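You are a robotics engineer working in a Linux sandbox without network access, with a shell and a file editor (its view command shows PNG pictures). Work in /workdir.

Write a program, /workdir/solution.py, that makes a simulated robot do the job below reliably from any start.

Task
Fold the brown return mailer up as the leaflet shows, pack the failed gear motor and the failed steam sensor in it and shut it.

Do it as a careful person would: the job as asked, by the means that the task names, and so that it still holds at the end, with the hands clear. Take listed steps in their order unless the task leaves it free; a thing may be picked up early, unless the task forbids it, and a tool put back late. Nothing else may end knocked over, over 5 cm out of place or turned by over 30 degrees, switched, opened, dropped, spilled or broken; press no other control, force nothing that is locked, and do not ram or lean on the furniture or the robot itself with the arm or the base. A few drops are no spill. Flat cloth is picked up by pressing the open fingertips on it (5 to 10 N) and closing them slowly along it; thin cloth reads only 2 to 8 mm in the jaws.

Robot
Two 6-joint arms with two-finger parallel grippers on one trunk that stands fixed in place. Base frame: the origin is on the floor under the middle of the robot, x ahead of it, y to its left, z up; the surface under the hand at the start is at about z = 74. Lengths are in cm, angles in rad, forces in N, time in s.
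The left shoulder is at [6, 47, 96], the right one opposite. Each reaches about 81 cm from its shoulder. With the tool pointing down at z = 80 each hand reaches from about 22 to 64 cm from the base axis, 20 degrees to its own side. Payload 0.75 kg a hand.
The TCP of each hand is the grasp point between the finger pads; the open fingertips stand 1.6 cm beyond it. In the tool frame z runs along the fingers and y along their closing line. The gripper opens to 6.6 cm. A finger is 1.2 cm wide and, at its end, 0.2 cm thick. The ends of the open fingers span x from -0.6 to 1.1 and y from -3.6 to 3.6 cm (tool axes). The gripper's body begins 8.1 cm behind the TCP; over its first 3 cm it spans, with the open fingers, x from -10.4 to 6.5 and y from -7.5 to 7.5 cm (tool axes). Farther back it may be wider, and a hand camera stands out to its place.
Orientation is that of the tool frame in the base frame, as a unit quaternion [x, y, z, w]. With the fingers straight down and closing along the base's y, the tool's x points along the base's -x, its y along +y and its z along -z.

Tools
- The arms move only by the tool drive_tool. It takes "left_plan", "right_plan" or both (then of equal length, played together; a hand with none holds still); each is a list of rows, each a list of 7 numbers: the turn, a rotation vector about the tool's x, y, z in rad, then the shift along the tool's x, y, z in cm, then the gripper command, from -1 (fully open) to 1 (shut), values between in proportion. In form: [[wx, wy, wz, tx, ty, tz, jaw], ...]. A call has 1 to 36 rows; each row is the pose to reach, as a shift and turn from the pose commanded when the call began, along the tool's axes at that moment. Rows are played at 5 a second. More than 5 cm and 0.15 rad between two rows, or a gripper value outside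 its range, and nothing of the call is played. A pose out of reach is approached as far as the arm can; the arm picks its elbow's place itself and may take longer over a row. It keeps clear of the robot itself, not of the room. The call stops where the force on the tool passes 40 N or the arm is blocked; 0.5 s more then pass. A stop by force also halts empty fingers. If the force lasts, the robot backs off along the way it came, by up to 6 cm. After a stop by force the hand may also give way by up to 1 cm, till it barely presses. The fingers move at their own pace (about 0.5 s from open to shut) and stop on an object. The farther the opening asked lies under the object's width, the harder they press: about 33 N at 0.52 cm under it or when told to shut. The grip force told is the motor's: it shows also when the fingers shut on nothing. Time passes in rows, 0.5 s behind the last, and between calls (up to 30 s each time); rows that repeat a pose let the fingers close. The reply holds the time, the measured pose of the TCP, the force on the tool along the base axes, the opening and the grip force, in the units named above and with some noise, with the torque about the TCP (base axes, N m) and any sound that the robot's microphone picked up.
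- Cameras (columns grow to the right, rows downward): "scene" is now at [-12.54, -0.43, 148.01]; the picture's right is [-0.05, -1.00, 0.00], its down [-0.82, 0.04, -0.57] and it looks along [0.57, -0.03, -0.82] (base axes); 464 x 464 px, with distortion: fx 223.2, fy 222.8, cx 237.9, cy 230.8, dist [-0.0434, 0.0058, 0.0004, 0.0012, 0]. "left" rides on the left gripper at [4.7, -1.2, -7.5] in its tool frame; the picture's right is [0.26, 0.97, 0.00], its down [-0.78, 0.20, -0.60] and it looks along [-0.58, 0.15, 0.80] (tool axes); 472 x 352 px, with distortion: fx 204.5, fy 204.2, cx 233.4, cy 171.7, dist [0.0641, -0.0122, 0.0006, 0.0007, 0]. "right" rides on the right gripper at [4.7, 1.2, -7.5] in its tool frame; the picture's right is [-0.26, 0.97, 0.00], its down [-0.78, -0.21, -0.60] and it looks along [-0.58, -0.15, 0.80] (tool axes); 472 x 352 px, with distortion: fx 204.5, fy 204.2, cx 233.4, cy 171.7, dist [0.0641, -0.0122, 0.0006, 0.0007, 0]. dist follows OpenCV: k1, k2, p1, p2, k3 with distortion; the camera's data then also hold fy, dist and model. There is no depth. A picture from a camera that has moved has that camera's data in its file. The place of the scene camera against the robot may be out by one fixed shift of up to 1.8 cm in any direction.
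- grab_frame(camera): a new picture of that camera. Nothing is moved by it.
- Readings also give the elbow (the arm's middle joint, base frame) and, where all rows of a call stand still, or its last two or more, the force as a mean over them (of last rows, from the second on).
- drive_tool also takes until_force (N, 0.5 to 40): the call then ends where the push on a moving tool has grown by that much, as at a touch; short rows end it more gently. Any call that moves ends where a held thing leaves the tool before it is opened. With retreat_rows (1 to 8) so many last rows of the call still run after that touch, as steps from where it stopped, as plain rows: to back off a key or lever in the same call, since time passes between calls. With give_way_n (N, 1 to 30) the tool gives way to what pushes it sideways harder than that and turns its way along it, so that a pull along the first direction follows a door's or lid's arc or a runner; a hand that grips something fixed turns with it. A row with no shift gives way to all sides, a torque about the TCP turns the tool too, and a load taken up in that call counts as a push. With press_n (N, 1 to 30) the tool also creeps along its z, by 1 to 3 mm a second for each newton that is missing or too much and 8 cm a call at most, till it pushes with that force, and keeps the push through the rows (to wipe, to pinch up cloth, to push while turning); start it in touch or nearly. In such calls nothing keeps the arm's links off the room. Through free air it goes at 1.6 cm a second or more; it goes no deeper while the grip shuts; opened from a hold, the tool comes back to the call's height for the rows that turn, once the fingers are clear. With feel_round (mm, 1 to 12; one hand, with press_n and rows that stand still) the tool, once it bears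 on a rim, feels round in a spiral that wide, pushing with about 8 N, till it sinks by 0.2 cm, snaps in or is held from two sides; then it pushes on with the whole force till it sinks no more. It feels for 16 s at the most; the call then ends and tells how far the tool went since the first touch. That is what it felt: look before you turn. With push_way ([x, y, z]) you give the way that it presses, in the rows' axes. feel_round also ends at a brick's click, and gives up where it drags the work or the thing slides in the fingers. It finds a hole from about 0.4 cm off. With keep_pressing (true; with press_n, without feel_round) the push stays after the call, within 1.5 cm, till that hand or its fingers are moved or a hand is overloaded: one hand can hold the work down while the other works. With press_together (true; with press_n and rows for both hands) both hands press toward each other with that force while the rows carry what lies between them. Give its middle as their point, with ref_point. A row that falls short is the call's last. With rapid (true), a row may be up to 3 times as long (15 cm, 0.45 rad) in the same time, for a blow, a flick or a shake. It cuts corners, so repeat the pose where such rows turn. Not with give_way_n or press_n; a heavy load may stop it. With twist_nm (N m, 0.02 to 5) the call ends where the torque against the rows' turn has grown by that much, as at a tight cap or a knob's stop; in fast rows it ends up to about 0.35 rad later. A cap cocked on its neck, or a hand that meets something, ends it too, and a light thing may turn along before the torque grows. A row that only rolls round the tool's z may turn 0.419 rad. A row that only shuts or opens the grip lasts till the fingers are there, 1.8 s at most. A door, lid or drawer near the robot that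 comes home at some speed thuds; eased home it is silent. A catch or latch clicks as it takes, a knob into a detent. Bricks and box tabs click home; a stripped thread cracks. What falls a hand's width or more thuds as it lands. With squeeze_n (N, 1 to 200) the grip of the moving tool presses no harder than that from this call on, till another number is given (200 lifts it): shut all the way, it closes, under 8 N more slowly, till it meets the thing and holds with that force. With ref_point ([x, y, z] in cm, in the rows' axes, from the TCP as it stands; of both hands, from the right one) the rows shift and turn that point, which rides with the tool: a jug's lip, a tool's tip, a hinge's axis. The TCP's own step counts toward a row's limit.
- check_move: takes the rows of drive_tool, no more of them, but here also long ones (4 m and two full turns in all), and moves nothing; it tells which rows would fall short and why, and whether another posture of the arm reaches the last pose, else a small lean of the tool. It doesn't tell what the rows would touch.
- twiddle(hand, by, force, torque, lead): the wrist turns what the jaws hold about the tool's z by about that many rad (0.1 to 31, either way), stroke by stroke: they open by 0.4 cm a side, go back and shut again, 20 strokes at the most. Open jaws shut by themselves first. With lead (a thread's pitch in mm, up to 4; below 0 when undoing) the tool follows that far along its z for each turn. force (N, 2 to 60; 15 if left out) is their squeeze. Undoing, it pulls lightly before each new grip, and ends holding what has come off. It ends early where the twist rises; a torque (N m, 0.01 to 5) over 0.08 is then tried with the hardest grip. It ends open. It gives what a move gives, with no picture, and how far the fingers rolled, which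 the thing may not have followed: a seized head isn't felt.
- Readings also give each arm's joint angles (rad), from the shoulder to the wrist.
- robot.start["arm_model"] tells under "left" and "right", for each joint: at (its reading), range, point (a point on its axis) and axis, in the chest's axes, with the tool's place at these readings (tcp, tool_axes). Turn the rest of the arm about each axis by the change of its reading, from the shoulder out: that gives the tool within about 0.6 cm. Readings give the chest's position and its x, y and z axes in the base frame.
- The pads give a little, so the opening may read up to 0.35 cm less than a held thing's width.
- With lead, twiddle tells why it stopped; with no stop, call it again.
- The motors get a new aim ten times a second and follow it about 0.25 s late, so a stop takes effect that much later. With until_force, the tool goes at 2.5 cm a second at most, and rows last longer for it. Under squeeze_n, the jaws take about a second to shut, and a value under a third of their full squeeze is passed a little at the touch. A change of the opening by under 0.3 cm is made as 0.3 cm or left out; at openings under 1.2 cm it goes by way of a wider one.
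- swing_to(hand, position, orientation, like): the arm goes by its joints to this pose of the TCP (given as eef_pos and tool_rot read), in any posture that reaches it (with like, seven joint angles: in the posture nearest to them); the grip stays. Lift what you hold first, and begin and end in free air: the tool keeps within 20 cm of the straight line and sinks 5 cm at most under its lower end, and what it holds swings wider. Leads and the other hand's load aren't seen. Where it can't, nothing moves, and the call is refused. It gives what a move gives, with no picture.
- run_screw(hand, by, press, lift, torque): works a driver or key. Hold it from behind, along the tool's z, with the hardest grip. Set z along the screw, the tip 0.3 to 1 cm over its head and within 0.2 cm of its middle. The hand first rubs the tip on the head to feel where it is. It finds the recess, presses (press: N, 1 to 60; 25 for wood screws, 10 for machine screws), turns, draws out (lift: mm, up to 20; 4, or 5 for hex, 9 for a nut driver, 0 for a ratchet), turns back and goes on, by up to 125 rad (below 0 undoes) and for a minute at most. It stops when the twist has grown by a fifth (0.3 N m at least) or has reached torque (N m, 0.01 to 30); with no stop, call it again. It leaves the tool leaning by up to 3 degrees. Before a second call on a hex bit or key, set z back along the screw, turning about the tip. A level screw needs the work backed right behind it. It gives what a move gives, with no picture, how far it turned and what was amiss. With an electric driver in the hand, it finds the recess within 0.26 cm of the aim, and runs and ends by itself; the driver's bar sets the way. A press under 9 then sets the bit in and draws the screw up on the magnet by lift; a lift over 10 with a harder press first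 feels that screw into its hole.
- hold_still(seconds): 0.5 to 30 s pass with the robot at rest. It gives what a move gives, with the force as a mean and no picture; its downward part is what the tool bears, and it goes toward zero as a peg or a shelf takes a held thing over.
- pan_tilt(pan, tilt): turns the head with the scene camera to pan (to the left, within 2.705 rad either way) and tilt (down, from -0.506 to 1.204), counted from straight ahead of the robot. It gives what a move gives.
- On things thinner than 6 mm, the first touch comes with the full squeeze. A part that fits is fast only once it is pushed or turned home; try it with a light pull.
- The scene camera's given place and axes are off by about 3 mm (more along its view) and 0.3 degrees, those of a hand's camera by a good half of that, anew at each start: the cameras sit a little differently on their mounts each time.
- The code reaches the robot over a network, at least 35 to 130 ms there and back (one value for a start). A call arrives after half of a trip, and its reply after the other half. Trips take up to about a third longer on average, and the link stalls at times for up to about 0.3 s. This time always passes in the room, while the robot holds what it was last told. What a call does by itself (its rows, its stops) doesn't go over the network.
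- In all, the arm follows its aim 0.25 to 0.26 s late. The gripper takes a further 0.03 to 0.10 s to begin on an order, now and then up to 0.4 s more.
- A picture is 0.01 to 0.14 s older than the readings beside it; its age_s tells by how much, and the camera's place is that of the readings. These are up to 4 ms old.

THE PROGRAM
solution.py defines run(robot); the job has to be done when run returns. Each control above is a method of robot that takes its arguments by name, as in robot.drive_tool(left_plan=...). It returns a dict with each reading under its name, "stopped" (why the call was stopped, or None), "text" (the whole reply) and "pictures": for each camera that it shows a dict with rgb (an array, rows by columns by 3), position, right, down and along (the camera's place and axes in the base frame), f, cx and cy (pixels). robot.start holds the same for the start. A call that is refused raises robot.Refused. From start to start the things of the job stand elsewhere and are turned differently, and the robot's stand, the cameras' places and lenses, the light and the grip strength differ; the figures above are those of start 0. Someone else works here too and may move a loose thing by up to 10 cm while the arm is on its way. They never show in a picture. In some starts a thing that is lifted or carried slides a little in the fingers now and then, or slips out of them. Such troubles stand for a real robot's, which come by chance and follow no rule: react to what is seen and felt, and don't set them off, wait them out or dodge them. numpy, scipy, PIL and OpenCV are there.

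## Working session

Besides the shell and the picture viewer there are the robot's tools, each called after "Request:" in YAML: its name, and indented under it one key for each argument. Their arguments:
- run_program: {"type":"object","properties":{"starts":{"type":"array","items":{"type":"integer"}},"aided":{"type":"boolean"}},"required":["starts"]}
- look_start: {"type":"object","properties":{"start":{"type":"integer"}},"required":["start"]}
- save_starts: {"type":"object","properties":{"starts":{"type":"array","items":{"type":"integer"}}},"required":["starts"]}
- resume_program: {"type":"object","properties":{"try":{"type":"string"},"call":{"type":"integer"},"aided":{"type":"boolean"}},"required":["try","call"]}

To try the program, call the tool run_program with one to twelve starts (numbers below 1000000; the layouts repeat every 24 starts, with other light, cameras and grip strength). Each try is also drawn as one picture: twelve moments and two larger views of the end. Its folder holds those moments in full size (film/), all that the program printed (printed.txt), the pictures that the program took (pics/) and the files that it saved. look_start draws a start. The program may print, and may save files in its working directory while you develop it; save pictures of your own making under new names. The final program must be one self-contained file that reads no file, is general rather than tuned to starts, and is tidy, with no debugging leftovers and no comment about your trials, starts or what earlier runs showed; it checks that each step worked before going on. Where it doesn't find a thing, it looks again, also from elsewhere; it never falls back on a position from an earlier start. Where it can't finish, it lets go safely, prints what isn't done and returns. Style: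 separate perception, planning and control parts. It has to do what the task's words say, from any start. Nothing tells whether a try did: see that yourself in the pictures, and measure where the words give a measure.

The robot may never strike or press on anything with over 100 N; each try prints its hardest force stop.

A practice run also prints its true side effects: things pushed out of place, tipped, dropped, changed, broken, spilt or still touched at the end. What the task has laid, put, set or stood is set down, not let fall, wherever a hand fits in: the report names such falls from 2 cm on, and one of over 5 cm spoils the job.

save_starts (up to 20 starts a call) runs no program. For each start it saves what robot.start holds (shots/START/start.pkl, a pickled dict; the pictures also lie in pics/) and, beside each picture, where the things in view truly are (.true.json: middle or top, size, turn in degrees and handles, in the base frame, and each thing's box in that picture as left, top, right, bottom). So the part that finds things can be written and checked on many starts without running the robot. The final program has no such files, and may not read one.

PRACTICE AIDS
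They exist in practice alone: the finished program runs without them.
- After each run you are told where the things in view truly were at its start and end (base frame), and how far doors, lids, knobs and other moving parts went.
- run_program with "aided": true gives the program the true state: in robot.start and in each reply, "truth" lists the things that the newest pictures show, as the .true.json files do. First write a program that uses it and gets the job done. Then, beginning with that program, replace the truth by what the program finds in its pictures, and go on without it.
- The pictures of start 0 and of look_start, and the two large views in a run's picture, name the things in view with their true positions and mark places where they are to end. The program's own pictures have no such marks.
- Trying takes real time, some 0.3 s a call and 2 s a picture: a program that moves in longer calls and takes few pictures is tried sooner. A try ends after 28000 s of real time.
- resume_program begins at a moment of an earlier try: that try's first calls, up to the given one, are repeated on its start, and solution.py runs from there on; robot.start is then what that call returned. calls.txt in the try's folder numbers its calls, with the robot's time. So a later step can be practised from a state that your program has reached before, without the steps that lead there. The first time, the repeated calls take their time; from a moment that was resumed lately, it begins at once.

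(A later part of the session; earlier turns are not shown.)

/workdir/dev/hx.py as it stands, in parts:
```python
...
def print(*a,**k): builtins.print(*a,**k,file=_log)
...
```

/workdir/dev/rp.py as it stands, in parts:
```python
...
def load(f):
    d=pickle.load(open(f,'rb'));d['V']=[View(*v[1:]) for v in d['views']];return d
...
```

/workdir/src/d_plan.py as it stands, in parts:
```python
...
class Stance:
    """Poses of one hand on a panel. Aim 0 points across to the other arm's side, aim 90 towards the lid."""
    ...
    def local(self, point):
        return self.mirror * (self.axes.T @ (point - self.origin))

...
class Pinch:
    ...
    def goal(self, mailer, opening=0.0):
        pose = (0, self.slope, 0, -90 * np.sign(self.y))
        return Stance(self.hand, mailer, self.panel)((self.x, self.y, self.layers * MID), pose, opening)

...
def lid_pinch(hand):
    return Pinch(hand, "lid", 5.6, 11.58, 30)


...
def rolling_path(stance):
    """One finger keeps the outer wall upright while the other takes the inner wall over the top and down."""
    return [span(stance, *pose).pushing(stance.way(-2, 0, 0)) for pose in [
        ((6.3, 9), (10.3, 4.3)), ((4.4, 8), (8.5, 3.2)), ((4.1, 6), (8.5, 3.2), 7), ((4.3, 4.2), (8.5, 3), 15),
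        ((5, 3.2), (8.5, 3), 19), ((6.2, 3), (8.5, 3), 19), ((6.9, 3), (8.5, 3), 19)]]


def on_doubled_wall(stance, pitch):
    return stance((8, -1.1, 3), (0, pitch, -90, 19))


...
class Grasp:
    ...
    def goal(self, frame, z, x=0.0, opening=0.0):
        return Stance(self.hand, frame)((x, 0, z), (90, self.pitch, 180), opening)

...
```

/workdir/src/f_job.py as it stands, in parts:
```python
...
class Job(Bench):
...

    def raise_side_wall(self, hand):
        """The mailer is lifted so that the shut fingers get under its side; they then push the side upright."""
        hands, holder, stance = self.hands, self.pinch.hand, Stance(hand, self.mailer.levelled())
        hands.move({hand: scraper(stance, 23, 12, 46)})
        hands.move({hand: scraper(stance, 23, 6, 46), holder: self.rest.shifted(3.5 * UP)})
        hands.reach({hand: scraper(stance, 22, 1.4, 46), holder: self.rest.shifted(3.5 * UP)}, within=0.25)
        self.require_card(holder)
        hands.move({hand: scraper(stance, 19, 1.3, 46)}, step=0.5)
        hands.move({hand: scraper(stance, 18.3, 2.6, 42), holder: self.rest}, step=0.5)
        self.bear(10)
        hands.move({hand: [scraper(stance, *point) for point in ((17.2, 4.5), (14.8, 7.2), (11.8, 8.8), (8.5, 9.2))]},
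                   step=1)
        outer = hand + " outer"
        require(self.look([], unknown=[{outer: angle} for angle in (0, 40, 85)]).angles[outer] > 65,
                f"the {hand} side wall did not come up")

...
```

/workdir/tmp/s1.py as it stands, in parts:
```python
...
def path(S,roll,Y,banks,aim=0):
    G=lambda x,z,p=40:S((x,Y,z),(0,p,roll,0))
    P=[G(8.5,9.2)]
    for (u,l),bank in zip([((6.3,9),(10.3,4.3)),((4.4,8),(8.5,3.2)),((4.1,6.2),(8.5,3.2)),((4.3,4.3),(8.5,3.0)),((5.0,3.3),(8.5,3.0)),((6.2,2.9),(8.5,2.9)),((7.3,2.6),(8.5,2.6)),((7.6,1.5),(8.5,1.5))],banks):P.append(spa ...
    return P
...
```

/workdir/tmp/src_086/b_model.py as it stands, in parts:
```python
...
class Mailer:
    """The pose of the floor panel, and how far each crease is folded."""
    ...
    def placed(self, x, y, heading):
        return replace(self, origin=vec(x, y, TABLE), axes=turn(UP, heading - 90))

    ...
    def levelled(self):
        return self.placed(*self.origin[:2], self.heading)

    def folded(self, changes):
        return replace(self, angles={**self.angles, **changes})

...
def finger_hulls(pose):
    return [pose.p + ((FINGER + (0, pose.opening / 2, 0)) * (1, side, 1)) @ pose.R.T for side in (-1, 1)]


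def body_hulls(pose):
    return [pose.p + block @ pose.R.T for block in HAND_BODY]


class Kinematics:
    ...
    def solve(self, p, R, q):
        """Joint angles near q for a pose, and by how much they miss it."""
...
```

```bash
cd /workdir && W=170 dev/lg 087 'seat_tab|click|roll_side_wall:316' | sed 's/<roll_side_wall:[0-9]*//; s/ move//' | awk '/^---/{print;n=0;next} / l \[/{n++} n>=6&&n<=13{print}' | cut -c1-150 | head -90;  W=170 dev/lg 086 'seat_tab|click' | sed 's/<roll_side_wall:[0-9]*//; s/ move//' | grep -v " r \[" | cut -c1-150
```

```text
--- /workdir/runs/087_start38
[298] 399s roll_side_wall:316 | l [7.6 -0.1 3.4] e[0.4 1.2 0.4] F[8 -1 5] w2.19 | box[36.2, 0.0, 74.4] -2 t1 li=62
[299] 401s roll_side_wall:316 | l [7.6 -0.3 3.4] e[-0.1 1. 0.4] F[-7 8 -2] w1.98 | box[36.1, -0.1, 74.3] -2 t1 lt=97
[300] 402s seat_tab:291 | l [7.5 -0.2 3.4] e[-0.4 0.8 0.4] F[-8 7 1] w1.94 | box[36.0, 0.0, 74.3] -1 t1 li=64
[301] 404s seat_tab:293 | l [7.8 -0.3 3.5] e[0.1 0.7 0.5] F[9 -4 9] w1.44 | box[35.9, 0.2, 74.3] -2 t1 lt=77 li=93
  !! 302 seat_tab:299 ["left hand out of reach, approached as far as the arm can: row 1 (row 1: the arm can't take that pose from this posture; short 
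[302] 406s seat_tab:299 | l [7.8 -0.3 3.5] e[-0. 0. 0.] F[0 -1 0] w1.82 |
[303] 407s seat_tab:291 | l [8.1 -0.3 3.2] e[0.3 0.7 0.2] F[7 -1 20] w0.91 | box[35.9, 0.1, 74.1] -2 t0 lt=71 li=109
[304] 409s seat_tab:293 | l [8. -0.2 3.1] e[0.3 0.8 0.1] F[12 -4 15] w0.91 | lt=80 li=101
  !! 305 seat_tab:296 ['heard: click', 'stopped in row 4 (left hand): the force on the tool passed its limit at 43 N (the readings are from after the 
[305] 410s seat_tab:296 | l [8. -0.2 3.1] e[-0. 0. 0.] F[3 -3 3] w0.91 | box[35.9, 0.1, 74.2] -2 t0
--- /workdir/runs/087_start39
[275] 381s roll_side_wall:316 | l [7.3 -1.1 3.2] e[-0.2 0. 0.2] F[6 -1 2] w2.12 | box[34.6, -0.1, 74.2] 2 t1 li=57
[276] 382s roll_side_wall:316 | l [7.5 -1.1 3.1] e[-0.4 -0. 0.1] F[-8 5 -3] w1.84 | box[34.6, -0.1, 74.2] 2 t0 lfe=89 lt=97 li=64
[277] 383s seat_tab:291 | l [7.5 -1.1 3.1] e[-0.6 0. 0.1] F[-12 5 -4] w1.78 | lt=94 li=68
[278] 385s seat_tab:293 | l [7.7 -1.1 3.2] e[-0.1 0. 0.2] F[6 -3 3] w1.24 | box[34.5, 0.2, 74.1] 1 t0 lt=72 li=100
[279] 386s seat_tab:299 | l [7.7 -1.2 3.1] e[-0.1 0. 0.1] F[4 -1 2] w1.85 | box[34.5, 0.2, 74.2] 1 t0 lt=78 li=87
[280] 388s seat_tab:291 | l [7.9 -1.2 3.1] e[0. 0. 0.1] F[8 -5 6] w0.83 | box[34.5, 0.2, 74.1] 1 t0 lt=68 li=112
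[281] 390s seat_tab:293 | l [7.9 -1. 3. ] e[0.2 0.1 0. ] F[10 -5 5] w0.83 | box[34.4, 0.3, 74.2] 1 t0 lt=72 li=108
  !! 282 seat_tab:296 ['stopped in row 4 (left hand): the force on the tool passed its limit at 40 N (the readings are from after the stop); the comma
[282] 391s seat_tab:296 | l [7.9 -1. 3. ] e[-0. 0. 0.] F[0 -2 3] w0.85 | box[34.4, 0.3, 74.1] 1 t0 lt=79 li=101
--- /workdir/runs/087_start40
[269] 398s roll_side_wall:316 | l [7.7 -0.6 3.3] e[0.6 1.1 0.3] F[9 -2 6] w2.41 | box[35.2, 0.7, 74.3] -3 t1 li=60
[270] 399s roll_side_wall:316 | l [7.7 -0.5 3.3] e[0.2 1. 0.3] F[-7 8 0] w1.9 | box[35.1, 0.6, 74.3] -2 t1 lfe=89 lt=96 li=65
[271] 400s seat_tab:291 | l [7.7 -0.5 3.3] e[-0.1 0.8 0.3] F[-11 10 0] w1.84 | box[35.0, 0.6, 74.3] -2 t1
[272] 402s seat_tab:293 | l [7.9 -0.7 3.4] e[0.3 0.7 0.4] F[10 -7 9] w1.39 | box[35.0, 0.8, 74.2] -2 t1 lt=78 li=92
[273] 404s seat_tab:299 | l [8. -0.6 3.1] e[0.3 0.6 0.1] F[5 -1 3] w1.84 | box[34.9, 0.8, 74.3] -2 t1
[274] 406s seat_tab:291 | l [8. -0.6 3.2] e[0.4 0.6 0.2] F[5 -2 6] w0.92 | lt=69 li=111
[275] 407s seat_tab:293 | l [8. -0.6 3.2] e[0.6 0.6 0.2] F[13 -6 7] w0.92 | box[34.7, 1.0, 74.4] -3 t2
[276] 409s seat_tab:296 | l [8.1 -0.6 2.8] e[0.7 0.7 0.3] F[9 -12 30] w0.95 | box[34.9, 1.0, 74.1] -4 t0 L=-2 lt=73 li=107
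  !! 277 seat_tab:296 ['stopped in row 4 (left hand): the force on the tool passed its limit at 40 N (the readings are from after the stop); the comma
--- /workdir/runs/087_start41
[275] 372s roll_side_wall:316 | l [7.7 0. 3.4] e[0.4 1.3 0.4] F[10 -1 6] w2.38 | box[35.8, 0.7, 74.3] -1 t1 li=62
[276] 374s roll_side_wall:316 | l [7.5 -0.1 3.5] e[-0. 1.2 0.5] F[-6 7 -3] w1.99 | lt=97
[277] 375s seat_tab:291 | l [7.5 -0. 3.6] e[-0.3 0.9 0.5] F[-11 7 -2] w1.95 | box[35.6, 0.8, 74.4] 0 t1 li=65
[278] 377s seat_tab:293 | l [7.8 -0.1 3.6] e[0.4 1. 0.5] F[12 -5 10] w1.4 | box[35.5, 1.1, 74.3] -2 t1 lt=75 li=97
[279] 378s seat_tab:299 | l [7.9 0.1 3.2] e[0.4 1. 0.2] F[7 -2 3] w1.87 | box[35.4, 1.1, 74.4] -1 t2
[280] 380s seat_tab:291 | l [7.9 0. 3.3] e[0.4 1. 0.3] F[6 -2 6] w0.94 | box[35.5, 1.1, 74.4] -1 t2 lt=70 li=111
[281] 381s seat_tab:293 | l [7.9 0.1 3.2] e[0.5 0.8 0.2] F[11 -6 8] w0.94 | box[35.2, 1.2, 74.4] -1 t2 lt=72 li=108
[282] 383s seat_tab:296 | l [8. -0. 2.8] e[0.7 1.2 0.3] F[8 -12 29] w1.01 | box[35.5, 1.3, 74.1] -4 t0 lt=75 li=105
  !! 283 seat_tab:296 ['stopped in row 4 (left hand): the force on the tool passed its limit at 40 N (the readings are from after the stop); the comma
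--- /workdir/runs/087_start42
[272] 386s roll_side_wall:316 | l [7.6 -0.2 3.4] e[0.6 1.2 0.4] F[11 -2 4] w2.33 | box[36.2, 0.5, 74.4] -3 t1 L=0 li=60
[273] 387s roll_side_wall:316 | l [7.6 -0.2 3.4] e[0.2 1.1 0.4] F[-6 8 0] w1.92 | box[36.1, 0.5, 74.3] -3 t1 lfe=89 lt=97 li=64
[274] 388s seat_tab:291 | l [7.6 -0.2 3.4] e[-0.1 0.9 0.4] F[-7 6 0] w1.92 | box[36.1, 0.5, 74.3] -2 t1
[275] 390s seat_tab:293 | l [7.9 -0.4 3.5] e[0.3 0.8 0.5] F[9 -4 7] w1.55 | box[36.1, 0.6, 74.3] -3 t1 lt=81 li=87
[276] 391s seat_tab:299 | l [8. -0.4 3.3] e[0.4 0.9 0.3] F[9 -3 4] w1.89 |
[277] 393s seat_tab:291 | l [7.8 -0.4 3.4] e[0.3 0.9 0.4] F[8 -3 6] w1.41 | box[36.1, 0.7, 74.3] -3 t1 lt=76 li=94
[278] 395s seat_tab:293 | l [8.1 -0.4 3.4] e[0.6 0.8 0.4] F[13 -6 9] w0.93 | box[36.0, 0.7, 74.3] -3 t1 lt=70 li=110
[279] 396s seat_tab:296 | l [8.2 -0.4 3. ] e[0.8 1.1 0.5] F[10 -12 31] w0.96 | box[36.2, 0.8, 74.1] -5 t0 L=-3
  !! 280 seat_tab:296 ['stopped in row 4 (left hand): the force on the tool passed its limit at 40 N (the readings are from after the stop); the comma
--- /workdir/runs/087_start43
--- /workdir/runs/087_start44
[270] 386s roll_side_wall:316 | l [7.7 -0.1 3.3] e[0.5 1.1 0.3] F[11 -2 4] w2.41 | box[35.9, -0.3, 74.3] -1 t1 lfe=89 li=62
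[271] 388s roll_side_wall:316 | l [7.5 -0.1 3.4] e[-0. 1. 0.4] F[-9 10 0] w2.0 | box[35.9, -0.3, 74.3] 0 t1 lt=97
[272] 389s seat_tab:291 | l [7.5 -0.1 3.4] e[-0.3 0.9 0.4] F[-13 9 0] w1.96 | box[35.8, -0.3, 74.4] 0 t2 li=64
[273] 391s seat_tab:293 | l [7.7 -0.2 3.6] e[0.1 0.8 0.6] F[10 -4 8] w1.44 | box[35.8, -0.1, 74.3] 0 t1 lt=78 li=92
[274] 392s seat_tab:299 | l [7.8 -0.2 3.3] e[0.2 0.8 0.3] F[5 -2 3] w1.85 | box[35.8, -0.1, 74.4] 0 t2
[275] 394s seat_tab:291 | l [7.9 -0.3 3.4] e[0.3 0.9 0.3] F[4 0 5] w0.93 | box[35.8, -0.1, 74.4] -1 t2 lt=70 li=110
[276] 396s seat_tab:293 | l [7.9 -0. 3.3] e[0.6 0.8 0.3] F[13 -6 7] w0.93 | box[35.5, 0.2, 74.4] -1 t2
[277] 397s seat_tab:296 | l [8. -0. 2.9] e[0.8 1.2 0.3] F[8 -10 28] w0.96 | box[35.8, 0.2, 74.1] -3 t0 lt=74 li=107
--- /workdir/runs/087_start45
[278] 387s roll_side_wall:316 | l [7.6 -0.4 3.3] e[0.4 1.3 0.3] F[10 -3 7] w2.35 | box[36.0, -0.1, 74.2] -4 t1 li=62
[279] 388s roll_side_wall:316 | l [7.4 -0.3 3.4] e[-0.1 1.1 0.4] F[-8 7 0] w1.94 | box[35.8, -0.1, 74.3] -3 t1 lt=97
[280] 390s seat_tab:291 | l [7.5 -0.3 3.5] e[-0.4 1. 0.5] F[-8 6 0] w1.94 | box[35.8, -0.1, 74.3] -2 t1 li=65
[281] 391s seat_tab:293 | l [7.7 -0.5 3.5] e[0. 0.9 0.5] F[9 -5 9] w1.56 | box[35.7, 0.1, 74.2] -4 t1 lt=80 li=88
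[282] 393s seat_tab:299 | l [7.8 -0.5 3.3] e[0.1 0.9 0.3] F[2 0 5] w1.97 | li=86
[283] 395s seat_tab:291 | l [7.9 -0.5 3.3] e[0.2 0.9 0.3] F[5 -1 7] w0.95 | box[35.7, 0.1, 74.3] -4 t1 lt=70 li=110
[284] 396s seat_tab:293 | l [7.9 -0.4 3.2] e[0.3 0.8 0.2] F[10 -7 9] w0.92 | box[35.5, 0.2, 74.3] -4 t1 lt=74 li=106
[285] 398s seat_tab:296 | l [7.9 -0.4 3. ] e[0.3 0.9 0.4] F[12 -16 32] w0.95 | box[35.6, 0.2, 74.1] -5 t0 lt=76 li=104
  !! 286 seat_tab:296 ['stopped in row 3 (left hand): the force on the tool passed its limit at 40 N (the readings are from after the stop); the comma
--- /workdir/runs/087_start46
[277] 376s roll_side_wall:316 | l [7.2 -1. 3.2] e[-0.1 -0.1 0.2] F[6 -2 1] w2.34 | box[35.1, -0.2, 74.2] 0 t0 li=55
[278] 378s roll_side_wall:316 | l [7.4 -1. 3.1] e[-0.3 -0.1 0.1] F[-9 6 -2] w1.95 | box[35.1, -0.2, 74.1] 0 t0 li=62
[279] 379s seat_tab:291 | l [7.5 -1. 3.2] e[-0.4 -0.2 0.1] F[-12 6 -5] w1.81 | box[35.0, -0.1, 74.1] 0 t0 lt=92 li=70
  !! 280 seat_tab:293 ['heard: click']
[280] 381s seat_tab:293 | l [7.9 -1. 3.2] e[0.3 -0.1 0.2] F[8 -5 5] w0.85 | box[34.9, 0.2, 74.2] -1 t0 lt=81 li=99
--- /workdir/runs/087_start47
[290] 409s roll_side_wall:316 | l [7.6 -0.4 3.3] e[0.5 1. 0.3] F[9 -2 5] w2.15 | box[35.9, 0.7, 74.3] -2 t1 li=62
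[291] 410s roll_side_wall:316 | l [7.6 -0.6 3.3] e[0. 0.9 0.3] F[-8 7 0] w1.89 |
[292] 411s seat_tab:291 | l [7.6 -0.5 3.3] e[-0.3 0.7 0.3] F[-13 8 0] w1.89 | box[35.8, 0.7, 74.3] -1 t1 lt=97
[293] 413s seat_tab:293 | l [7.8 -0.6 3.5] e[0.1 0.5 0.5] F[8 -4 6] w1.52 | box[35.6, 0.9, 74.2] -2 t1 lt=82 li=86
[294] 415s seat_tab:299 | l [7.9 -0.7 3.3] e[0.2 0.6 0.3] F[3 -1 4] w1.89 | box[35.7, 0.9, 74.3] -2 t1
[295] 416s seat_tab:291 | l [7.7 -0.6 3.3] e[0.2 0.6 0.3] F[7 -4 7] w1.44 | box[35.6, 1.0, 74.3] -2 t1 lt=78 li=92
[296] 418s seat_tab:293 | l [8. -0.6 3.3] e[0.4 0.4 0.3] F[11 -5 8] w0.89 | box[35.5, 1.0, 74.3] -2 t1 lt=73 li=107
[297] 419s seat_tab:296 | l [8.1 -0.6 3. ] e[0.5 0.6 0.5] F[10 -14 32] w0.89 | box[35.7, 1.0, 74.1] -3 t0 L=-3 lt=77 li=104
  !! 298 seat_tab:296 ['stopped in row 3 (left hand): the force on the tool passed its limit at 40 N (the readings are from after the stop); the comma
--- /workdir/runs/087_start50
[270] 368s roll_side_wall:316 | l [7.8 -0.6 3.3] e[0.5 1.1 0.3] F[9 -2 4] w2.42 | box[35.0, 0.4, 74.3] -5 t1 li=62
[271] 369s roll_side_wall:316 | l [7.7 -0.4 3.3] e[-0.1 1.1 0.3] F[-7 8 0] w1.94 | box[34.9, 0.4, 74.3] -4 t1
--- /workdir/runs/086_start24
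  !! 236 seat_tab:306 ['heard: click']
[274] 387s seat_tab:301 | l [7.5 -0.8 3. ] e[-0.4 0. 0. ] F[-11 5 -2] w1.85 | box[35.3, 0.2, 74.1] 0 t0 lt=91 li=72
[275] 389s seat_tab:303 | l [8. -0.7 3. ] e[0.2 0.1 0. ] F[8 -4 6] w0.84 | box[35.2, 0.4, 74.1] -1 t0 lt=71 li=109
  !! 276 seat_tab:306 ['heard: click']
[276] 391s seat_tab:306 | l [7.9 -0.7 2.9] e[0.2 0. 0.3] F[11 -14 33] w0.88 | lt=82 li=99
--- /workdir/runs/086_start25
  !! 244 seat_tab:306 ['heard: click']
[285] 399s seat_tab:301 | l [7.6 -0.7 3. ] e[-0.7 -0.1 0. ] F[-13 7 -4] w1.82 | box[35.9, 0.7, 74.2] 1 t0 lt=90 li=74
[286] 401s seat_tab:303 | l [8. -0.6 3.1] e[0. -0. 0.1] F[5 -3 4] w0.92 | box[35.7, 0.9, 74.2] 0 t0 lt=70 li=108
  !! 287 seat_tab:306 ['heard: click']
[287] 403s seat_tab:306 | l [8. -0.5 2.7] e[-0. -0.1 0.1] F[6 -10 25] w0.92 | box[35.7, 0.9, 74.1] 0 t0 lt=85 li=95
--- /workdir/runs/086_start27
  !! 262 seat_tab:306 ['heard: click']
[301] 400s seat_tab:301 | l [7.5 -0.7 3.2] e[-0.4 0.2 0.2] F[-9 6 -2] w1.41 | box[37.0, -0.6, 74.1] -1 t0 lt=75 li=96
[302] 403s seat_tab:303 | l [7.7 -0.7 3. ] e[-0. 0.2 0. ] F[6 -4 5] w0.85 | box[36.9, -0.4, 74.1] -2 t0 lt=79 li=101
  !! 303 seat_tab:306 ['heard: click']
[303] 404s seat_tab:306 | l [7.8 -0.5 2.3] e[0. 0.3 -0.2] F[1 -8 23] w0.93 | lt=81
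--- /workdir/runs/086_start28
  !! 230 seat_tab:306 ['heard: click']
[270] 374s seat_tab:301 | l [7.8 -0.6 3.1] e[-0.3 0.1 0.1] F[-8 5 0] w1.4 | lt=75 li=96
  !! 271 seat_tab:303 ['heard: click']
[271] 377s seat_tab:303 | l [8. -0.6 3.1] e[0.1 0.2 0.1] F[6 -3 3] w0.86 | box[35.3, -0.2, 74.3] -1 t2 lt=80 li=100
--- /workdir/runs/086_start30
  !! 239 seat_tab:306 ['heard: click']
[303] 420s seat_tab:301 | l [7.7 -0.5 3.2] e[-0.3 0.2 0.2] F[-10 6 -4] w1.75 | lt=88 li=77
  !! 304 seat_tab:303 ['heard: click']
[304] 422s seat_tab:303 | l [8. -0.4 3.2] e[0.2 0.2 0.2] F[7 -5 6] w0.86 | box[36.0, 0.9, 74.2] -2 t0 lt=80 li=100
--- /workdir/runs/086_start31
  !! 252 seat_tab:306 ['heard: click']
[290] 389s seat_tab:301 | l [7.7 -0.8 3.1] e[-0.4 -0.3 0.1] F[-11 6 -5] w1.65 | box[35.3, -0.1, 74.1] 2 t0 lt=85 li=82
  !! 291 seat_tab:303 ['heard: click']
[291] 391s seat_tab:303 | l [8. -0.9 3.1] e[0.3 -0.2 0.1] F[7 -3 5] w0.85 | box[35.2, 0.3, 74.2] 0 t0 lt=80 li=100
--- /workdir/runs/086_start35
  !! 237 seat_tab:306 ['heard: click']
[275] 400s seat_tab:301 | l [7.6 -0.2 3.3] e[-0.5 0.4 0.3] F[-10 6 -1] w1.68 | lt=88 li=77
  !! 276 seat_tab:303 ['heard: click']
[276] 402s seat_tab:303 | l [7.9 -0.2 3.3] e[0.1 0.5 0.3] F[7 -5 7] w0.88 | box[35.1, 0.5, 74.1] -2 t0 lt=80 li=100
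--- /workdir/runs/086_start37
  !! 223 seat_tab:306 ['heard: click']
[263] 393s seat_tab:301 | l [7.7 -0.5 3.1] e[-0.3 0.2 0.1] F[-9 6 -4] w1.77 | lt=90 li=74
[264] 394s seat_tab:303 | l [8. -0.3 3.2] e[0.1 0.2 0.2] F[6 -4 4] w0.92 | box[35.9, -0.1, 74.2] -1 t1 lt=70 li=108
  !! 265 seat_tab:306 ['heard: click']
[265] 396s seat_tab:306 | l [8. -0.2 2.7] e[0.1 0.2 0.2] F[6 -11 27] w0.88 | box[35.9, -0.1, 74.1] -1 t0 lt=84 li=96
```

```bash
cd /workdir && for r in 087_start42 087_start39 086_start35; do W=190 dev/lg $r | awk '/=== 10/{p=1} /seat_tab/{if(p)exit} p' | grep -v "release\|withdraw\|park\|take" | sed 's/<roll_side_wall:[0-9]*//; s/ move//;s/roll_side_wall/roll/;s/raise_side_wall/raise/' | cut -c1-170; done; grep -h -m1 "out of reach" runs/087_start38/log.txt | tail -1;  grep -h "seat_tab.*out of reach" runs/087_start38/log.txt | head -1
```

```text
=== 10 roll the left side wall in (resume call 240) t=344
[252] 357s reach carry:67 | r [5.6 4.9 6.8] e[-0. 0.1 -0. ] F[-5 5 0] w0.18 | box[35.8, 0.8, 74.2] -2 t0
[253] 358s bear:71<carry:68 | r [5.6 4.7 6.8] e[-0. -0.2 -0. ] F[-6 6 8] w0.18 | box[35.7, 0.7, 74.2] -2 t0 B=91
[255] LOOK roll:307 l 0.1s ag[0.97, 0.98] d[-0.1   0.07 -0.05] -0.0 lfe=88/91 lt=-4/-0 li=4/-0 rfe=80/89 
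[256] 362s raise:273 | l [23.1 -1. 12.1] e[-0. 0.1 0.1] F[0 1 3] w0.0 | box[35.7, 0.7, 74.1] -2 t0
[257] 363s raise:274 | l [23.1 -0.9 6.2] e[0. 0.1 0.2] F[0 2 3] w0.0 | r [5.7 4.6 9.7] e[0.2 -0.3 -0.6] F[-4 5 -6] w0.18 | box[35.6, 0.7, 77.1] -2 t1
[259] 365s reach raise:275 | l [21.9 -1.6 1.4] e[-0.1 0.2 0. ] F[1 -4 4] w0.0 | r [5.7 4.8 10.4] e[0.1 0.1 0. ] F[-3 5 -4] w0.18 | box[36.0, 0.8, 77.8] -3 t1
[260] 367s raise:277 | l [19.7 -1.4 1.2] e[0.3 0.3 -0.1] F[4 -4 4] w0.0 | box[36.3, 0.4, 77.7] -2 t1
[261] 370s raise:278 | l [18.7 -1.4 2.4] e[0.2 0.2 -0.2] F[-1 4 -6] w0.0 | r [5.7 4.9 7.3] e[0.3 0.5 0.4] F[5 -3 3] w0.18 | box[36.2, 0.5, 74.8] -2 t1 lo=12
[262] 370s bear:71<raise:279 | r [5.7 4.9 6.8] e[0.4 0.4 -0. ] F[3 -2 12] w0.18 | box[36.0, 0.5, 74.4] -2 t2
[263] 374s raise:280 | l [9. -1.1 9.1] e[0.2 0.3 -0.1] F[5 -5 2] w0.0 | box[36.0, 0.4, 74.3] -2 t1 lo=83 lt=6 li=5
[264] LOOK raise:283  0.1s ag[0.85, 0.97] d[ 0.03 -0.2  -0.12] 0.0 F=79/88 lo=80/83 lt=-1/6 rfe=84/89 rbe=83/89 
[265] 376s roll:316 | l [8. -0.8 6.8] e[-0.2 0. 0.2] F[5 -3 5] w6.18 | box[35.9, 0.4, 74.1] -1 t0 lo=90 lt=28 li=13
[266] 378s roll:316 | l [6.4 -0.6 5.5] e[0.2 0.2 -0.1] F[9 -6 6] w6.22 | box[35.9, 0.4, 74.2] -1 t0 lt=57 li=11
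[267] 379s roll:316 | l [6.3 -0.7 4.3] e[0.2 0.2 -0.3] F[4 0 -2] w5.03 | box[35.9, 0.4, 74.1] -1 t0 lt=90
[268] 381s roll:316 | l [6.4 -0.6 3.5] e[0.1 0.3 -0.1] F[10 -5 6] w4.37 | lt=99 li=23
  !! 269 roll:316 ['stopped in row 3 (left hand): the held thing left the tool; the commanded pose is now the measured one']
[271] 385s roll:316 | l [7.3 -0.2 3.2] e[0.9 1.2 0.1] F[5 1 3] w3.4 | box[36.2, 0.5, 74.2] -3 t0 li=45
[272] 386s roll:316 | l [7.6 -0.2 3.4] e[0.6 1.2 0.4] F[11 -2 4] w2.33 | box[36.2, 0.5, 74.4] -3 t1 L=0 li=60
[273] 387s roll:316 | l [7.6 -0.2 3.4] e[0.2 1.1 0.4] F[-6 8 0] w1.92 | box[36.1, 0.5, 74.3] -3 t1 lfe=89 lt=97 li=64
=== 10 roll the left side wall in (resume call 241) t=338
[253] 350s reach carry:67 | r [5.6 5.1 6.7] e[0. -0.2 -0.2] F[-1 2 -6] w0.22 | box[34.4, 0.3, 74.3] 1 t0
[254] 352s bear:71<carry:68 | r [5.6 5.1 6.6] e[0.1 -0.4 -0.2] F[-3 5 4] w0.22 | box[34.3, 0.2, 74.2] 1 t0
[256] LOOK roll:307 l 0.1s ag[0.84, 0.99] d[-0.07 -0.1  -0.09] 0.8 lfe=87/91 rfe=81/89 
[257] 355s raise:273 | l [22.8 -1.3 12.1] e[-0.1 0.1 0.1] F[0 1 3] w0.0 |
[258] 357s raise:274 | l [22.6 -1.9 6.3] e[-0. 0.3 0.3] F[0 1 2] w0.0 | r [5.7 5. 10.2] e[0.1 -0.2 -0.1] F[-3 4 -6] w0.22 | box[34.7, 0.4, 77.9] 0 t1
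[260] 358s reach raise:275 | l [21.2 -2.4 1.5] e[-0.2 0.1 0.1] F[2 -2 5] w0.0 | r [5.8 5. 10.5] e[0. 0.1 0.1] F[-1 1 2] w0.22 | box[35.0, 0.6, 78.2] 0 t1
[261] 360s raise:277 | l [19.4 -1.9 1.1] e[0.4 0.2 -0.2] F[6 -3 5] w0.0 | box[35.1, 0.1, 78.0] 1 t1
[262] 363s raise:278 | l [18.1 -2.1 2.4] e[0.1 -0.1 -0.2] F[-1 4 -5] w0.0 | r [5.8 5. 7.1] e[0.1 0.1 0.3] F[4 -5 4] w0.22 | box[34.9, 0.4, 74.8] 1 t1 lo=14 
[263] 364s bear:71<raise:279 | r [5.7 5. 6.6] e[0.2 -0.1 -0.2] F[1 -2 11] w0.22 | box[34.7, 0.2, 74.3] 1 t1
[264] 367s raise:280 | l [8.6 -1.4 8.9] e[0.2 0.1 -0.3] F[4 -4 2] w0.0 | box[34.6, 0.2, 74.2] 1 t1 lo=84 lt=6 li=5
[265] LOOK raise:283  0.1s ag[0.86, 0.97] d[-0.04 -0.16 -0.04] 0.0 F=79/88 lt=1/6 rfe=83/89 box[34.6, 0.2, 74.2] 2 t1
[266] 369s roll:316 | l [7.9 -1.1 6.8] e[-0.3 -0.1 0.1] F[4 -3 5] w6.19 | box[34.5, 0.1, 74.2] 2 t0 lo=90 lt=23 li=13
[267] 371s roll:316 | l [6.3 -1.1 5.6] e[-0.1 -0. -0. ] F[6 -3 5] w6.17 | lt=51
[268] 372s roll:316 | l [6.1 -1.2 4.5] e[-0.1 -0.1 -0.1] F[0 1 -2] w5.24 | box[34.5, 0.1, 74.1] 2 t0 lt=81 li=10
[269] 374s roll:316 | l [6.3 -1.1 3.6] e[-0.2 -0.2 -0. ] F[6 -3 4] w4.37 | box[34.5, 0.0, 74.1] 3 t0 lt=100 li=17
  !! 270 roll:316 ['stopped in row 3 (left hand): the held thing left the tool; the commanded pose is now the measured one']
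[272] 377s roll:316 | l [6.6 -1.1 3.1] e[-0.1 0.1 0. ] F[6 -1 0] w3.44 | box[34.6, 0.1, 74.2] 2 t0 li=37
  !! 273 roll:316 ['stopped in row 2 (left hand): the held thing left the tool; the commanded pose is now the measured one']
[275] 381s roll:316 | l [7.3 -1.1 3.2] e[-0.2 0. 0.2] F[6 -1 2] w2.12 | box[34.6, -0.1, 74.2] 2 t1 li=57
[276] 382s roll:316 | l [7.5 -1.1 3.1] e[-0.4 -0. 0.1] F[-8 5 -3] w1.84 | box[34.6, -0.1, 74.2] 2 t0 lfe=89 lt=97 li=64
=== 10 roll the left side wall in (resume call 243) t=358
[256] 372s reach carry:67 | r [5.7 5.4 6.8] e[-0.1 0. 0. ] F[4 -4 3] w0.21 | box[35.2, 0.6, 74.7] -2 t3
[257] 373s bear:71<carry:68 | r [5.7 5.4 6.5] e[-0. -0. -0.3] F[0 -2 16] w0.21 | box[35.1, 0.5, 74.3] -2 t2
[259] LOOK roll:317 l 0.1s ag[0.98, 0.99] d[0.03 0.02 0.  ] 0.5 lt=-5/0 li=4/0 rfe=80/89 rbe=82/89 
[260] 377s raise:273 | l [22.9 -1. 12.1] e[-0.1 0.2 0.1] F[0 2 2] w0.0 | box[35.1, 0.5, 74.4] -2 t2
[261] 378s raise:274 | l [22.8 -1.9 6.1] e[-0.2 0.1 0.1] F[-1 1 3] w0.0 | r [5.7 5.2 9.7] e[0.2 0. -0.6] F[-3 4 -5] w0.21 | box[35.5, 0.4, 77.5] -3 t1
[262] 379s reach raise:275 | l [21.8 -1.8 1.5] e[-0. 0.2 0.1] F[2 -4 4] w0.0 | r [5.8 5.2 10.4] e[0.1 0. 0.1] F[-3 4 -6] w0.21 | box[35.5, 0.6, 78.2] -3 t1
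[263] 381s raise:277 | l [19.6 -1.5 1.4] e[0.4 0.5 0.1] F[4 -4 3] w0.0 | box[35.7, 0.3, 78.2] -3 t1
[264] 384s raise:278 | l [18.5 -1.6 2.5] e[0.2 0.2 -0.1] F[-1 5 -6] w0.0 | r [5.7 5.1 7.4] e[0. 0.4 0.6] F[5 -4 2] w0.21 | box[35.8, 0.5, 75.1] -2 t1 lo=12 
[265] 385s bear:71<raise:279 | r [5.7 5.3 6.5] e[0.2 0.1 -0.3] F[4 -2 10] w0.21 | box[35.3, 0.3, 74.3] -2 t2 lo=14
[266] 388s raise:280 | l [9.1 -0.9 9.2] e[0.3 0.3 0. ] F[4 -4 2] w0.0 | box[35.3, 0.2, 74.4] -2 t3 lo=83 lt=6 li=5
[267] LOOK raise:283  0.1s ag[0.84, 0.97] d[ 0.22  0.07 -0.23] 0.4 F=68/88 lt=-6/6 rfe=83/89 rbe=81/89 
[268] 390s roll:326 | l [8. -0.4 7. ] e[-0.4 0.2 0.3] F[4 -4 5] w6.19 | box[35.2, 0.2, 74.3] -1 t2 lo=90 lt=27 li=13
[269] 392s roll:326 | l [6.4 -0.4 5.8] e[-0.1 0.3 0.2] F[5 -5 4] w6.19 | lt=55
[270] 393s roll:326 | l [6.3 -0.4 4.8] e[-0.1 0.3 0.2] F[0 0 -3] w5.21 | box[35.2, 0.2, 74.2] -1 t1 lt=84 li=10
[271] 395s roll:326 | l [6.3 -0.4 4. ] e[-0.1 0.3 0.4] F[5 -4 4] w4.34 | lt=99 li=18
[272] 396s roll:326 | l [6.6 -0.3 3.4] e[-0.2 0.4 0.3] F[5 -3 3] w3.53 | box[35.2, 0.2, 74.2] -1 t0 li=38
[273] 398s roll:326 | l [7.2 -0.2 3.3] e[-0.3 0.4 0.3] F[6 -3 2] w2.45 | li=54
[274] 399s roll:326 | l [7.5 -0.2 3.3] e[-0.3 0.4 0.3] F[-6 6 -3] w1.85 | box[35.2, 0.2, 74.1] -1 t0 lt=94 li=68
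  !! 302 seat_tab:299<roll_side_wall:317 ["left hand out of reach, approached as far as the arm can: row 1 (row 1: the arm can't take that pose from this posture; short by 0.0 cm and 0.087 rad)"]
  !! 302 seat_tab:299<roll_side_wall:317 ["left hand out of reach, approached as far as the arm can: row 1 (row 1: the arm can't take that pose from this posture; short by 0.0 cm and 0.087 rad)"]
```

```bash
cd /workdir && grep -h -B1 -A3 "left the tool" runs/087_start4[0145]/log.txt | sed 's/<roll_side_wall:[0-9]*//; s/ move//;s/roll_side_wall/roll/; s/: the held.*//' | cut -c1-130; sed -n 266,273p runs/087_start42/calls.txt
```

```text
[226] 341s roll:316 | r [6.7 -0.8 3.2] e[-0.1 0.3 0.1] F[5 -2 4] w3.5 | box[34.6, 0.9, 74.2] -1 t0 ri=51
  !! 227 roll:316 ['stopped in row 2 (right hand)
[229] 344s roll:316 | r [7.3 -0.9 2.9] e[-0. 0.1 -0.1] F[-6 4 -2] w2.28 | box[34.6, 0.9, 74.1] -1 t0 rfe=92 rbe=92 ri=69
[230] 346s roll:316 | r [7.6 -1. 2.9] e[-0.1 0.1 -0.1] F[-7 5 -1] w1.73 | rfe=89 rbe=89 rt=85 ri=81
[231] 347s seat_tab:291 | r [8. -1. 3.] e[-0. 0.1 0. ] F[-4 1 0] w0.85 | rt=71 ri=109
--
[231] 317s roll:316 | r [6.7 -0.9 3.1] e[-0.1 0.1 -0. ] F[8 -4 4] w3.43 | ri=52
  !! 232 roll:316 ['stopped in row 2 (right hand)
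[234] 321s roll:316 | r [7.4 -1. 2.9] e[-0.1 0.1 -0.1] F[-8 7 -3] w2.11 | box[36.4, 1.0, 74.1] -2 t0 B=89 L=-4 ri=71
[235] 322s roll:316 | r [7.6 -1. 2.9] e[-0.2 0.1 -0.1] F[-8 5 0] w1.76 | rt=84 ri=82
[236] 323s seat_tab:291 | r [8. -1. 3.] e[-0.1 0.1 0. ] F[-9 5 0] w0.86 | rt=70 ri=110
--
[225] 327s roll:316 | r [6.6 -1.1 3.3] e[-0.1 -0.1 0.2] F[7 -2 5] w3.44 | ri=48
  !! 226 roll:316 ['stopped in row 2 (right hand)
[228] 331s roll:316 | r [7.3 -1. 3.2] e[-0.1 -0. 0.2] F[7 -3 4] w2.15 | B=89 L=-4 ri=68
[229] 332s roll:316 | r [7.5 -1.1 3.2] e[-0.3 0. 0.2] F[-3 2 1] w1.78 | box[35.8, 0.6, 74.1] -4 t0 rbe=90 rt=86 ri=78
[230] 333s seat_tab:291 | r [7.6 -1.1 3.2] e[-0.4 -0. 0.2] F[-7 1 -3] w1.55 | rfe=89 rt=82 ri=85
--
[266] 381s roll:316 | l [6.4 -0.6 3.7] e[-0. 0.1 0.1] F[9 -6 7] w4.22 | box[35.7, -0.4, 74.1] 1 t0 lt=100 li=23
  !! 267 roll:316 ['stopped in row 3 (left hand)
[269] 385s roll:316 | l [7.4 -0.1 3.1] e[0.8 1.1 0. ] F[2 2 2] w3.4 | box[35.9, -0.3, 74.2] -1 t0 li=50
[270] 386s roll:316 | l [7.7 -0.1 3.3] e[0.5 1.1 0.3] F[11 -2 4] w2.41 | box[35.9, -0.3, 74.3] -1 t1 lfe=89 li=62
[271] 388s roll:316 | l [7.5 -0.1 3.4] e[-0. 1. 0.4] F[-9 10 0] w2.0 | box[35.9, -0.3, 74.3] 0 t1 lt=97
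--
[234] 330s roll:316 | r [6.7 -1. 3.2] e[-0.1 0. 0. ] F[7 -3 6] w3.33 | ri=54
  !! 235 roll:316 ['stopped in row 2 (right hand)
[237] 333s roll:316 | r [7.5 -1. 3. ] e[-0.1 0.2 -0. ] F[-5 3 -2] w2.18 | box[36.3, 0.3, 74.1] -2 t0 L=-2 rfe=90 rbe=89 rt=88 ri=7
[238] 334s roll:316 | r [7.7 -1. 3. ] e[-0.1 0.2 -0. ] F[-7 4 -1] w1.7 | rt=84 ri=82
[239] 335s seat_tab:291 | r [7.9 -1. 3. ] e[-0.3 0.2 0. ] F[-8 4 0] w1.26 | B=86 rt=73 ri=99
266 377.7 s drive_tool
267 378.9 s drive_tool
268 380.6 s drive_tool
269 382.3 s drive_tool
270 383.4 s drive_tool
271 384.8 s drive_tool
272 385.9 s drive_tool
273 387.2 s drive_tool
```

```bash
cd /workdir && cat > tmp/a.py <<'E'
import sys,pickle,glob; sys.path.insert(0,'src')
from f_job import *
np.set_printoptions(precision=1,suppress=True,linewidth=200)
for r in ['087_start42','087_start39','087_start41','086_start35','086_start25']:
    f=[f for f in sorted(glob.glob(f'runs/{r}/look_*.pkl')) if 'raise_side' in pickle.load(open(f,'rb'))['at']][1]
    d=pickle.load(open(f,'rb'));seen=d['out'];arms=d['views'][-1][3];A=arms['left'];Rr=arms['right']
    st=Stance(LEFT,seen.levelled());q=A.goal_q;print(r,seen.origin,round(seen.heading,1),np.degrees(A.offset), 'right q',np.degrees(Rr.q))
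    for g in rolling_path(st)+[on_doubled_wall(st,90),on_doubled_wall(st,80)]:
        q,miss=A.kin.solve(g.p,g.R,q);H=body_hulls(g)[2]
        if g.opening<5: print('  ',np.degrees(q-A.offset),round(miss,2),H[H[:,0].argmin()],H[H[:,2].argmin()])
E
python tmp/a.py
```

```text
087_start42 [36.2  0.  74. ] -2.0 [-0.3 -0.2  0.1  0.9 -0.3  1.8] right q [  33.1   38.6  104.6   98.7   45.7 -134.5]
   [ 55.2  31.3 103.2  -5.5  24.3  52.8] 0.01 [29.4  8.9 92.2] [30.9 11.9 87.1]
   [ 60.2  35.2  96.  -24.3  38.4  72.7] 0.0 [28.3  5.8 91.3] [29.9  9.9 87.1]
   [ 60.7  36.   94.5 -25.3  42.3  73.8] 0.0 [28.3  5.5 91.1] [29.7  5.4 87.1]
   [ 60.4  35.6  95.3 -25.5  41.9  73.8] 0.0 [28.3  5.8 91.1] [29.7  5.8 87.1]
   [ 60.2  35.2  96.1 -25.6  41.5  73.8] 0.0 [28.3  6.1 91.1] [29.7  6.1 87.1]
   [ 57.4  31.4 104.4 -22.3  26.9  69.3] 0.01 [28.4  8.9 91.2] [30.1 12.4 86.6]
087_start39 [35.1  0.1 74. ] 2.0 [-1.6  0.3 -0.7  4.   0.2 -0.4] right q [  33.6   39.9  102.5   92.    49.4 -133.4]
   [ 59.   29.8 106.  -14.6  23.5  66.7] 0.0 [27.7  8.4 92.2] [29.  11.5 87.1]
   [ 63.7  34.2  97.8 -28.7  39.4  82. ] 0.0 [26.7  9.7 91.1] [28.1  9.5 87.1]
   [ 64.1  35.   96.2 -29.1  43.4  82.5] 0.0 [26.7  9.4 91.1] [28.2  5.  87.1]
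   [ 63.9  34.6  97.1 -29.3  42.9  82.5] 0.0 [26.7  9.7 91.1] [28.2  5.4 87.1]
   [ 63.7  34.2  97.9 -29.5  42.5  82.6] 0.0 [26.7 10.  91.1] [28.2  5.7 87.1]
   [ 61.3  30.2 106.7 -29.3  27.6  81.4] 0.0 [26.7  8.4 91.2] [28.2 12.  86.6]
087_start41 [35.7  0.5 74. ] 0.2 [ 0.9 -0.  -0.  -1.6 -0.6  0.5] right q [  34.9   38.5  104.3   96.1   45.  -131.3]
   [ 55.   30.1 105.3  -6.   23.9  59.9] 0.0 [28.6  9.1 92.2] [29.9 12.2 87.1]
   [ 59.9  34.2  97.7 -22.8  39.   77.9] 0.0 [27.5  6.  91.3] [29.  10.1 87.1]
   [ 60.3  35.1  96.2 -23.5  42.9  78.6] 0.0 [27.6 10.1 91.1] [28.9  5.7 87.1]
   [ 60.1  34.6  97.  -23.7  42.4  78.7] 0.0 [27.6 10.4 91.1] [28.9  6.  87.1]
   [ 59.9  34.3  97.8 -23.8  42.1  78.7] 0.0 [27.6 10.7 91.1] [28.9  6.3 87.1]
   [ 57.2  30.4 106.3 -22.2  27.3  75.9] 0.0 [27.5  9.1 91.2] [29.1 12.7 86.6]
086_start35 [35.9  0.8 74. ] -1.6 [ 0.8  0.3 -0.2 -4.2 -0.1  0.2] right q [  32.5   40.   101.7   93.    50.  -128.9]
   [ 53.9  29.8 105.5  -0.7  23.1  54.8] 0.0 [29.1  9.6 92.2] [30.6 12.6 87.1]
   [ 59.1  33.6  98.4 -19.7  37.3  75.2] 0.0 [28.   6.5 91.3] [29.6 10.6 87.1]
   [ 59.5  34.4  96.9 -20.7  41.2  76.2] 0.0 [28.   6.2 91.1] [29.4  6.1 87.1]
   [ 59.3  34.   97.8 -20.9  40.8  76.2] 0.0 [28.   6.5 91.1] [29.4  6.5 87.1]
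   [ 59.1  33.6  98.5 -21.   40.4  76.3] 0.0 [28.   6.8 91.1] [29.4  6.8 87.1]
   [ 56.2  29.9 106.7 -18.   25.8  72. ] 0.01 [28.1  9.6 91.2] [29.8 13.1 86.6]
086_start25 [36.5  0.5 74. ] 0.1 [-0.7 -0.3  0.   3.2 -1.7 -0.5] right q [  30.6   40.3  100.7   97.7   48.4 -126.6]
   [ 55.5  31.1 103.8  -9.7  25.6  58.8] 0.0 [29.5  9.  92.2] [30.8 12.1 87.1]
   [ 60.5  35.1  96.3 -27.   40.3  77.3] 0.0 [28.4  5.9 91.3] [29.9 10.1 87.1]
   [ 60.9  36.   94.8 -27.9  44.3  78.1] 0.0 [28.5 10.  91.1] [29.8  5.6 87.1]
   [ 60.7  35.5  95.6 -28.1  43.8  78.2] 0.0 [28.5 10.4 91.1] [29.8  6.  87.1]
   [ 60.5  35.2  96.4 -28.2  43.4  78.2] 0.0 [28.5 10.7 91.1] [29.8  6.3 87.1]
   [ 57.7  31.3 104.8 -25.9  28.7  74.8] 0.0 [28.4  9.  91.2] [30.  12.6 86.6]
```

```bash
cd /workdir && cat > tmp/a.py <<'E'
import sys,pickle,glob; sys.path.insert(0,'src')
from f_job import *
np.set_printoptions(precision=1,suppress=True,linewidth=200)
m=Mailer(vec(0,0,0),np.eye(3)).placed(36,0,0);st=Stance(LEFT,m)
for g in rolling_path(st)[3:5]+[on_doubled_wall(st,90),on_doubled_wall(st,80)]:
    print('z',st.mirror*(st.axes.T@g.R[:,2]),'x',st.mirror*(st.axes.T@g.R[:,0]))
    for H in finger_hulls(g)+body_hulls(g):
        P=np.array([st.local(p) for p in H]);print('   ',P.min(0),P.max(0))
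g=lid_pinch(RIGHT).goal(m.folded({'back':89}))
for H in finger_hulls(g)+body_hulls(g):
        P=np.array([st.local(p) for p in H]);print(' holder  ',P.min(0),P.max(0))
E
python tmp/a.py
```

```text
z [-0.3  0.2 -0.9] x [ 0.  -1.  -0.3]
    [ 3.3 -6.8  3.9] [ 6.8 -0.2 14.1]
    [ 8.5 -6.3  2.7] [13.7  0.3 12.2]
    [ 1.5 -7.   9.4] [17.  -0.6 17.2]
    [  6.8 -10.2   9.4] [11.3 -7.  13.2]
    [ 7.4 -7.1 13.1] [12.8  6.7 21.5]
    [  6.9 -10.1  12.9] [15.9 -1.1 27.9]
z [-0.1  0.3 -0.9] x [ 0.  -0.9 -0.3]
    [ 2.6 -7.2  2.8] [ 5.5 -0.6 12.8]
    [ 8.5 -7.1  2.6] [11.8 -0.5 12.5]
    [-0.4 -7.4 10.5] [15.1 -1.7 15.4]
    [  5.2 -10.8   9. ] [ 9.4 -7.6 12.2]
    [ 5.2 -8.1 13.1] [ 9.8  5.4 21.5]
    [  4.6 -11.8  13. ] [10.9 -2.2 27.4]
z [-0.   0.3 -0.9] x [ 0.  -0.9 -0.3]
    [ 5.2 -7.1  2.6] [ 8.  -0.5 12.5]
    [ 8.  -7.1  2.6] [10.8 -0.5 12.5]
    [ 0.3 -7.3 10.8] [15.7 -1.9 14.9]
    [  6.  -10.8   9. ] [10.  -7.7 12. ]
    [ 5.8 -8.1 13.1] [10.2  5.4 21.3]
    [  5.2 -11.8  13.1] [10.8 -2.2 27.2]
z [-0.2  0.3 -0.9] x [ 0.  -0.9 -0.3]
    [ 6.3 -7.2  2.6] [ 9.6 -0.5 12.8]
    [ 8.  -7.   2.6] [12.3 -0.4 12.4]
    [ 2.  -7.7  9.4] [17.6 -1.4 16. ]
    [  7.5 -10.9   8.6] [11.9 -7.5 12.2]
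    [ 7.8 -8.1 12.6] [12.9  5.6 21.4]
    [  7.3 -11.8  12.4] [15.  -2.  27.3]
 holder   [-15.1   5.    5.9] [-5.3  7.9 13.7]
 holder   [-15.1   2.2   5.9] [-5.3  5.1 13.8]
 holder   [-17.1  -2.6   9.1] [-12.3  12.9  14.9]
 holder   [-18.3   3.    5.5] [-15.    7.1   8.8]
 holder   [-20.1   2.9  10.8] [-10.1   7.5  24. ]
 holder   [-28.3   2.3  10.2] [-14.2   8.1  21.6]
```

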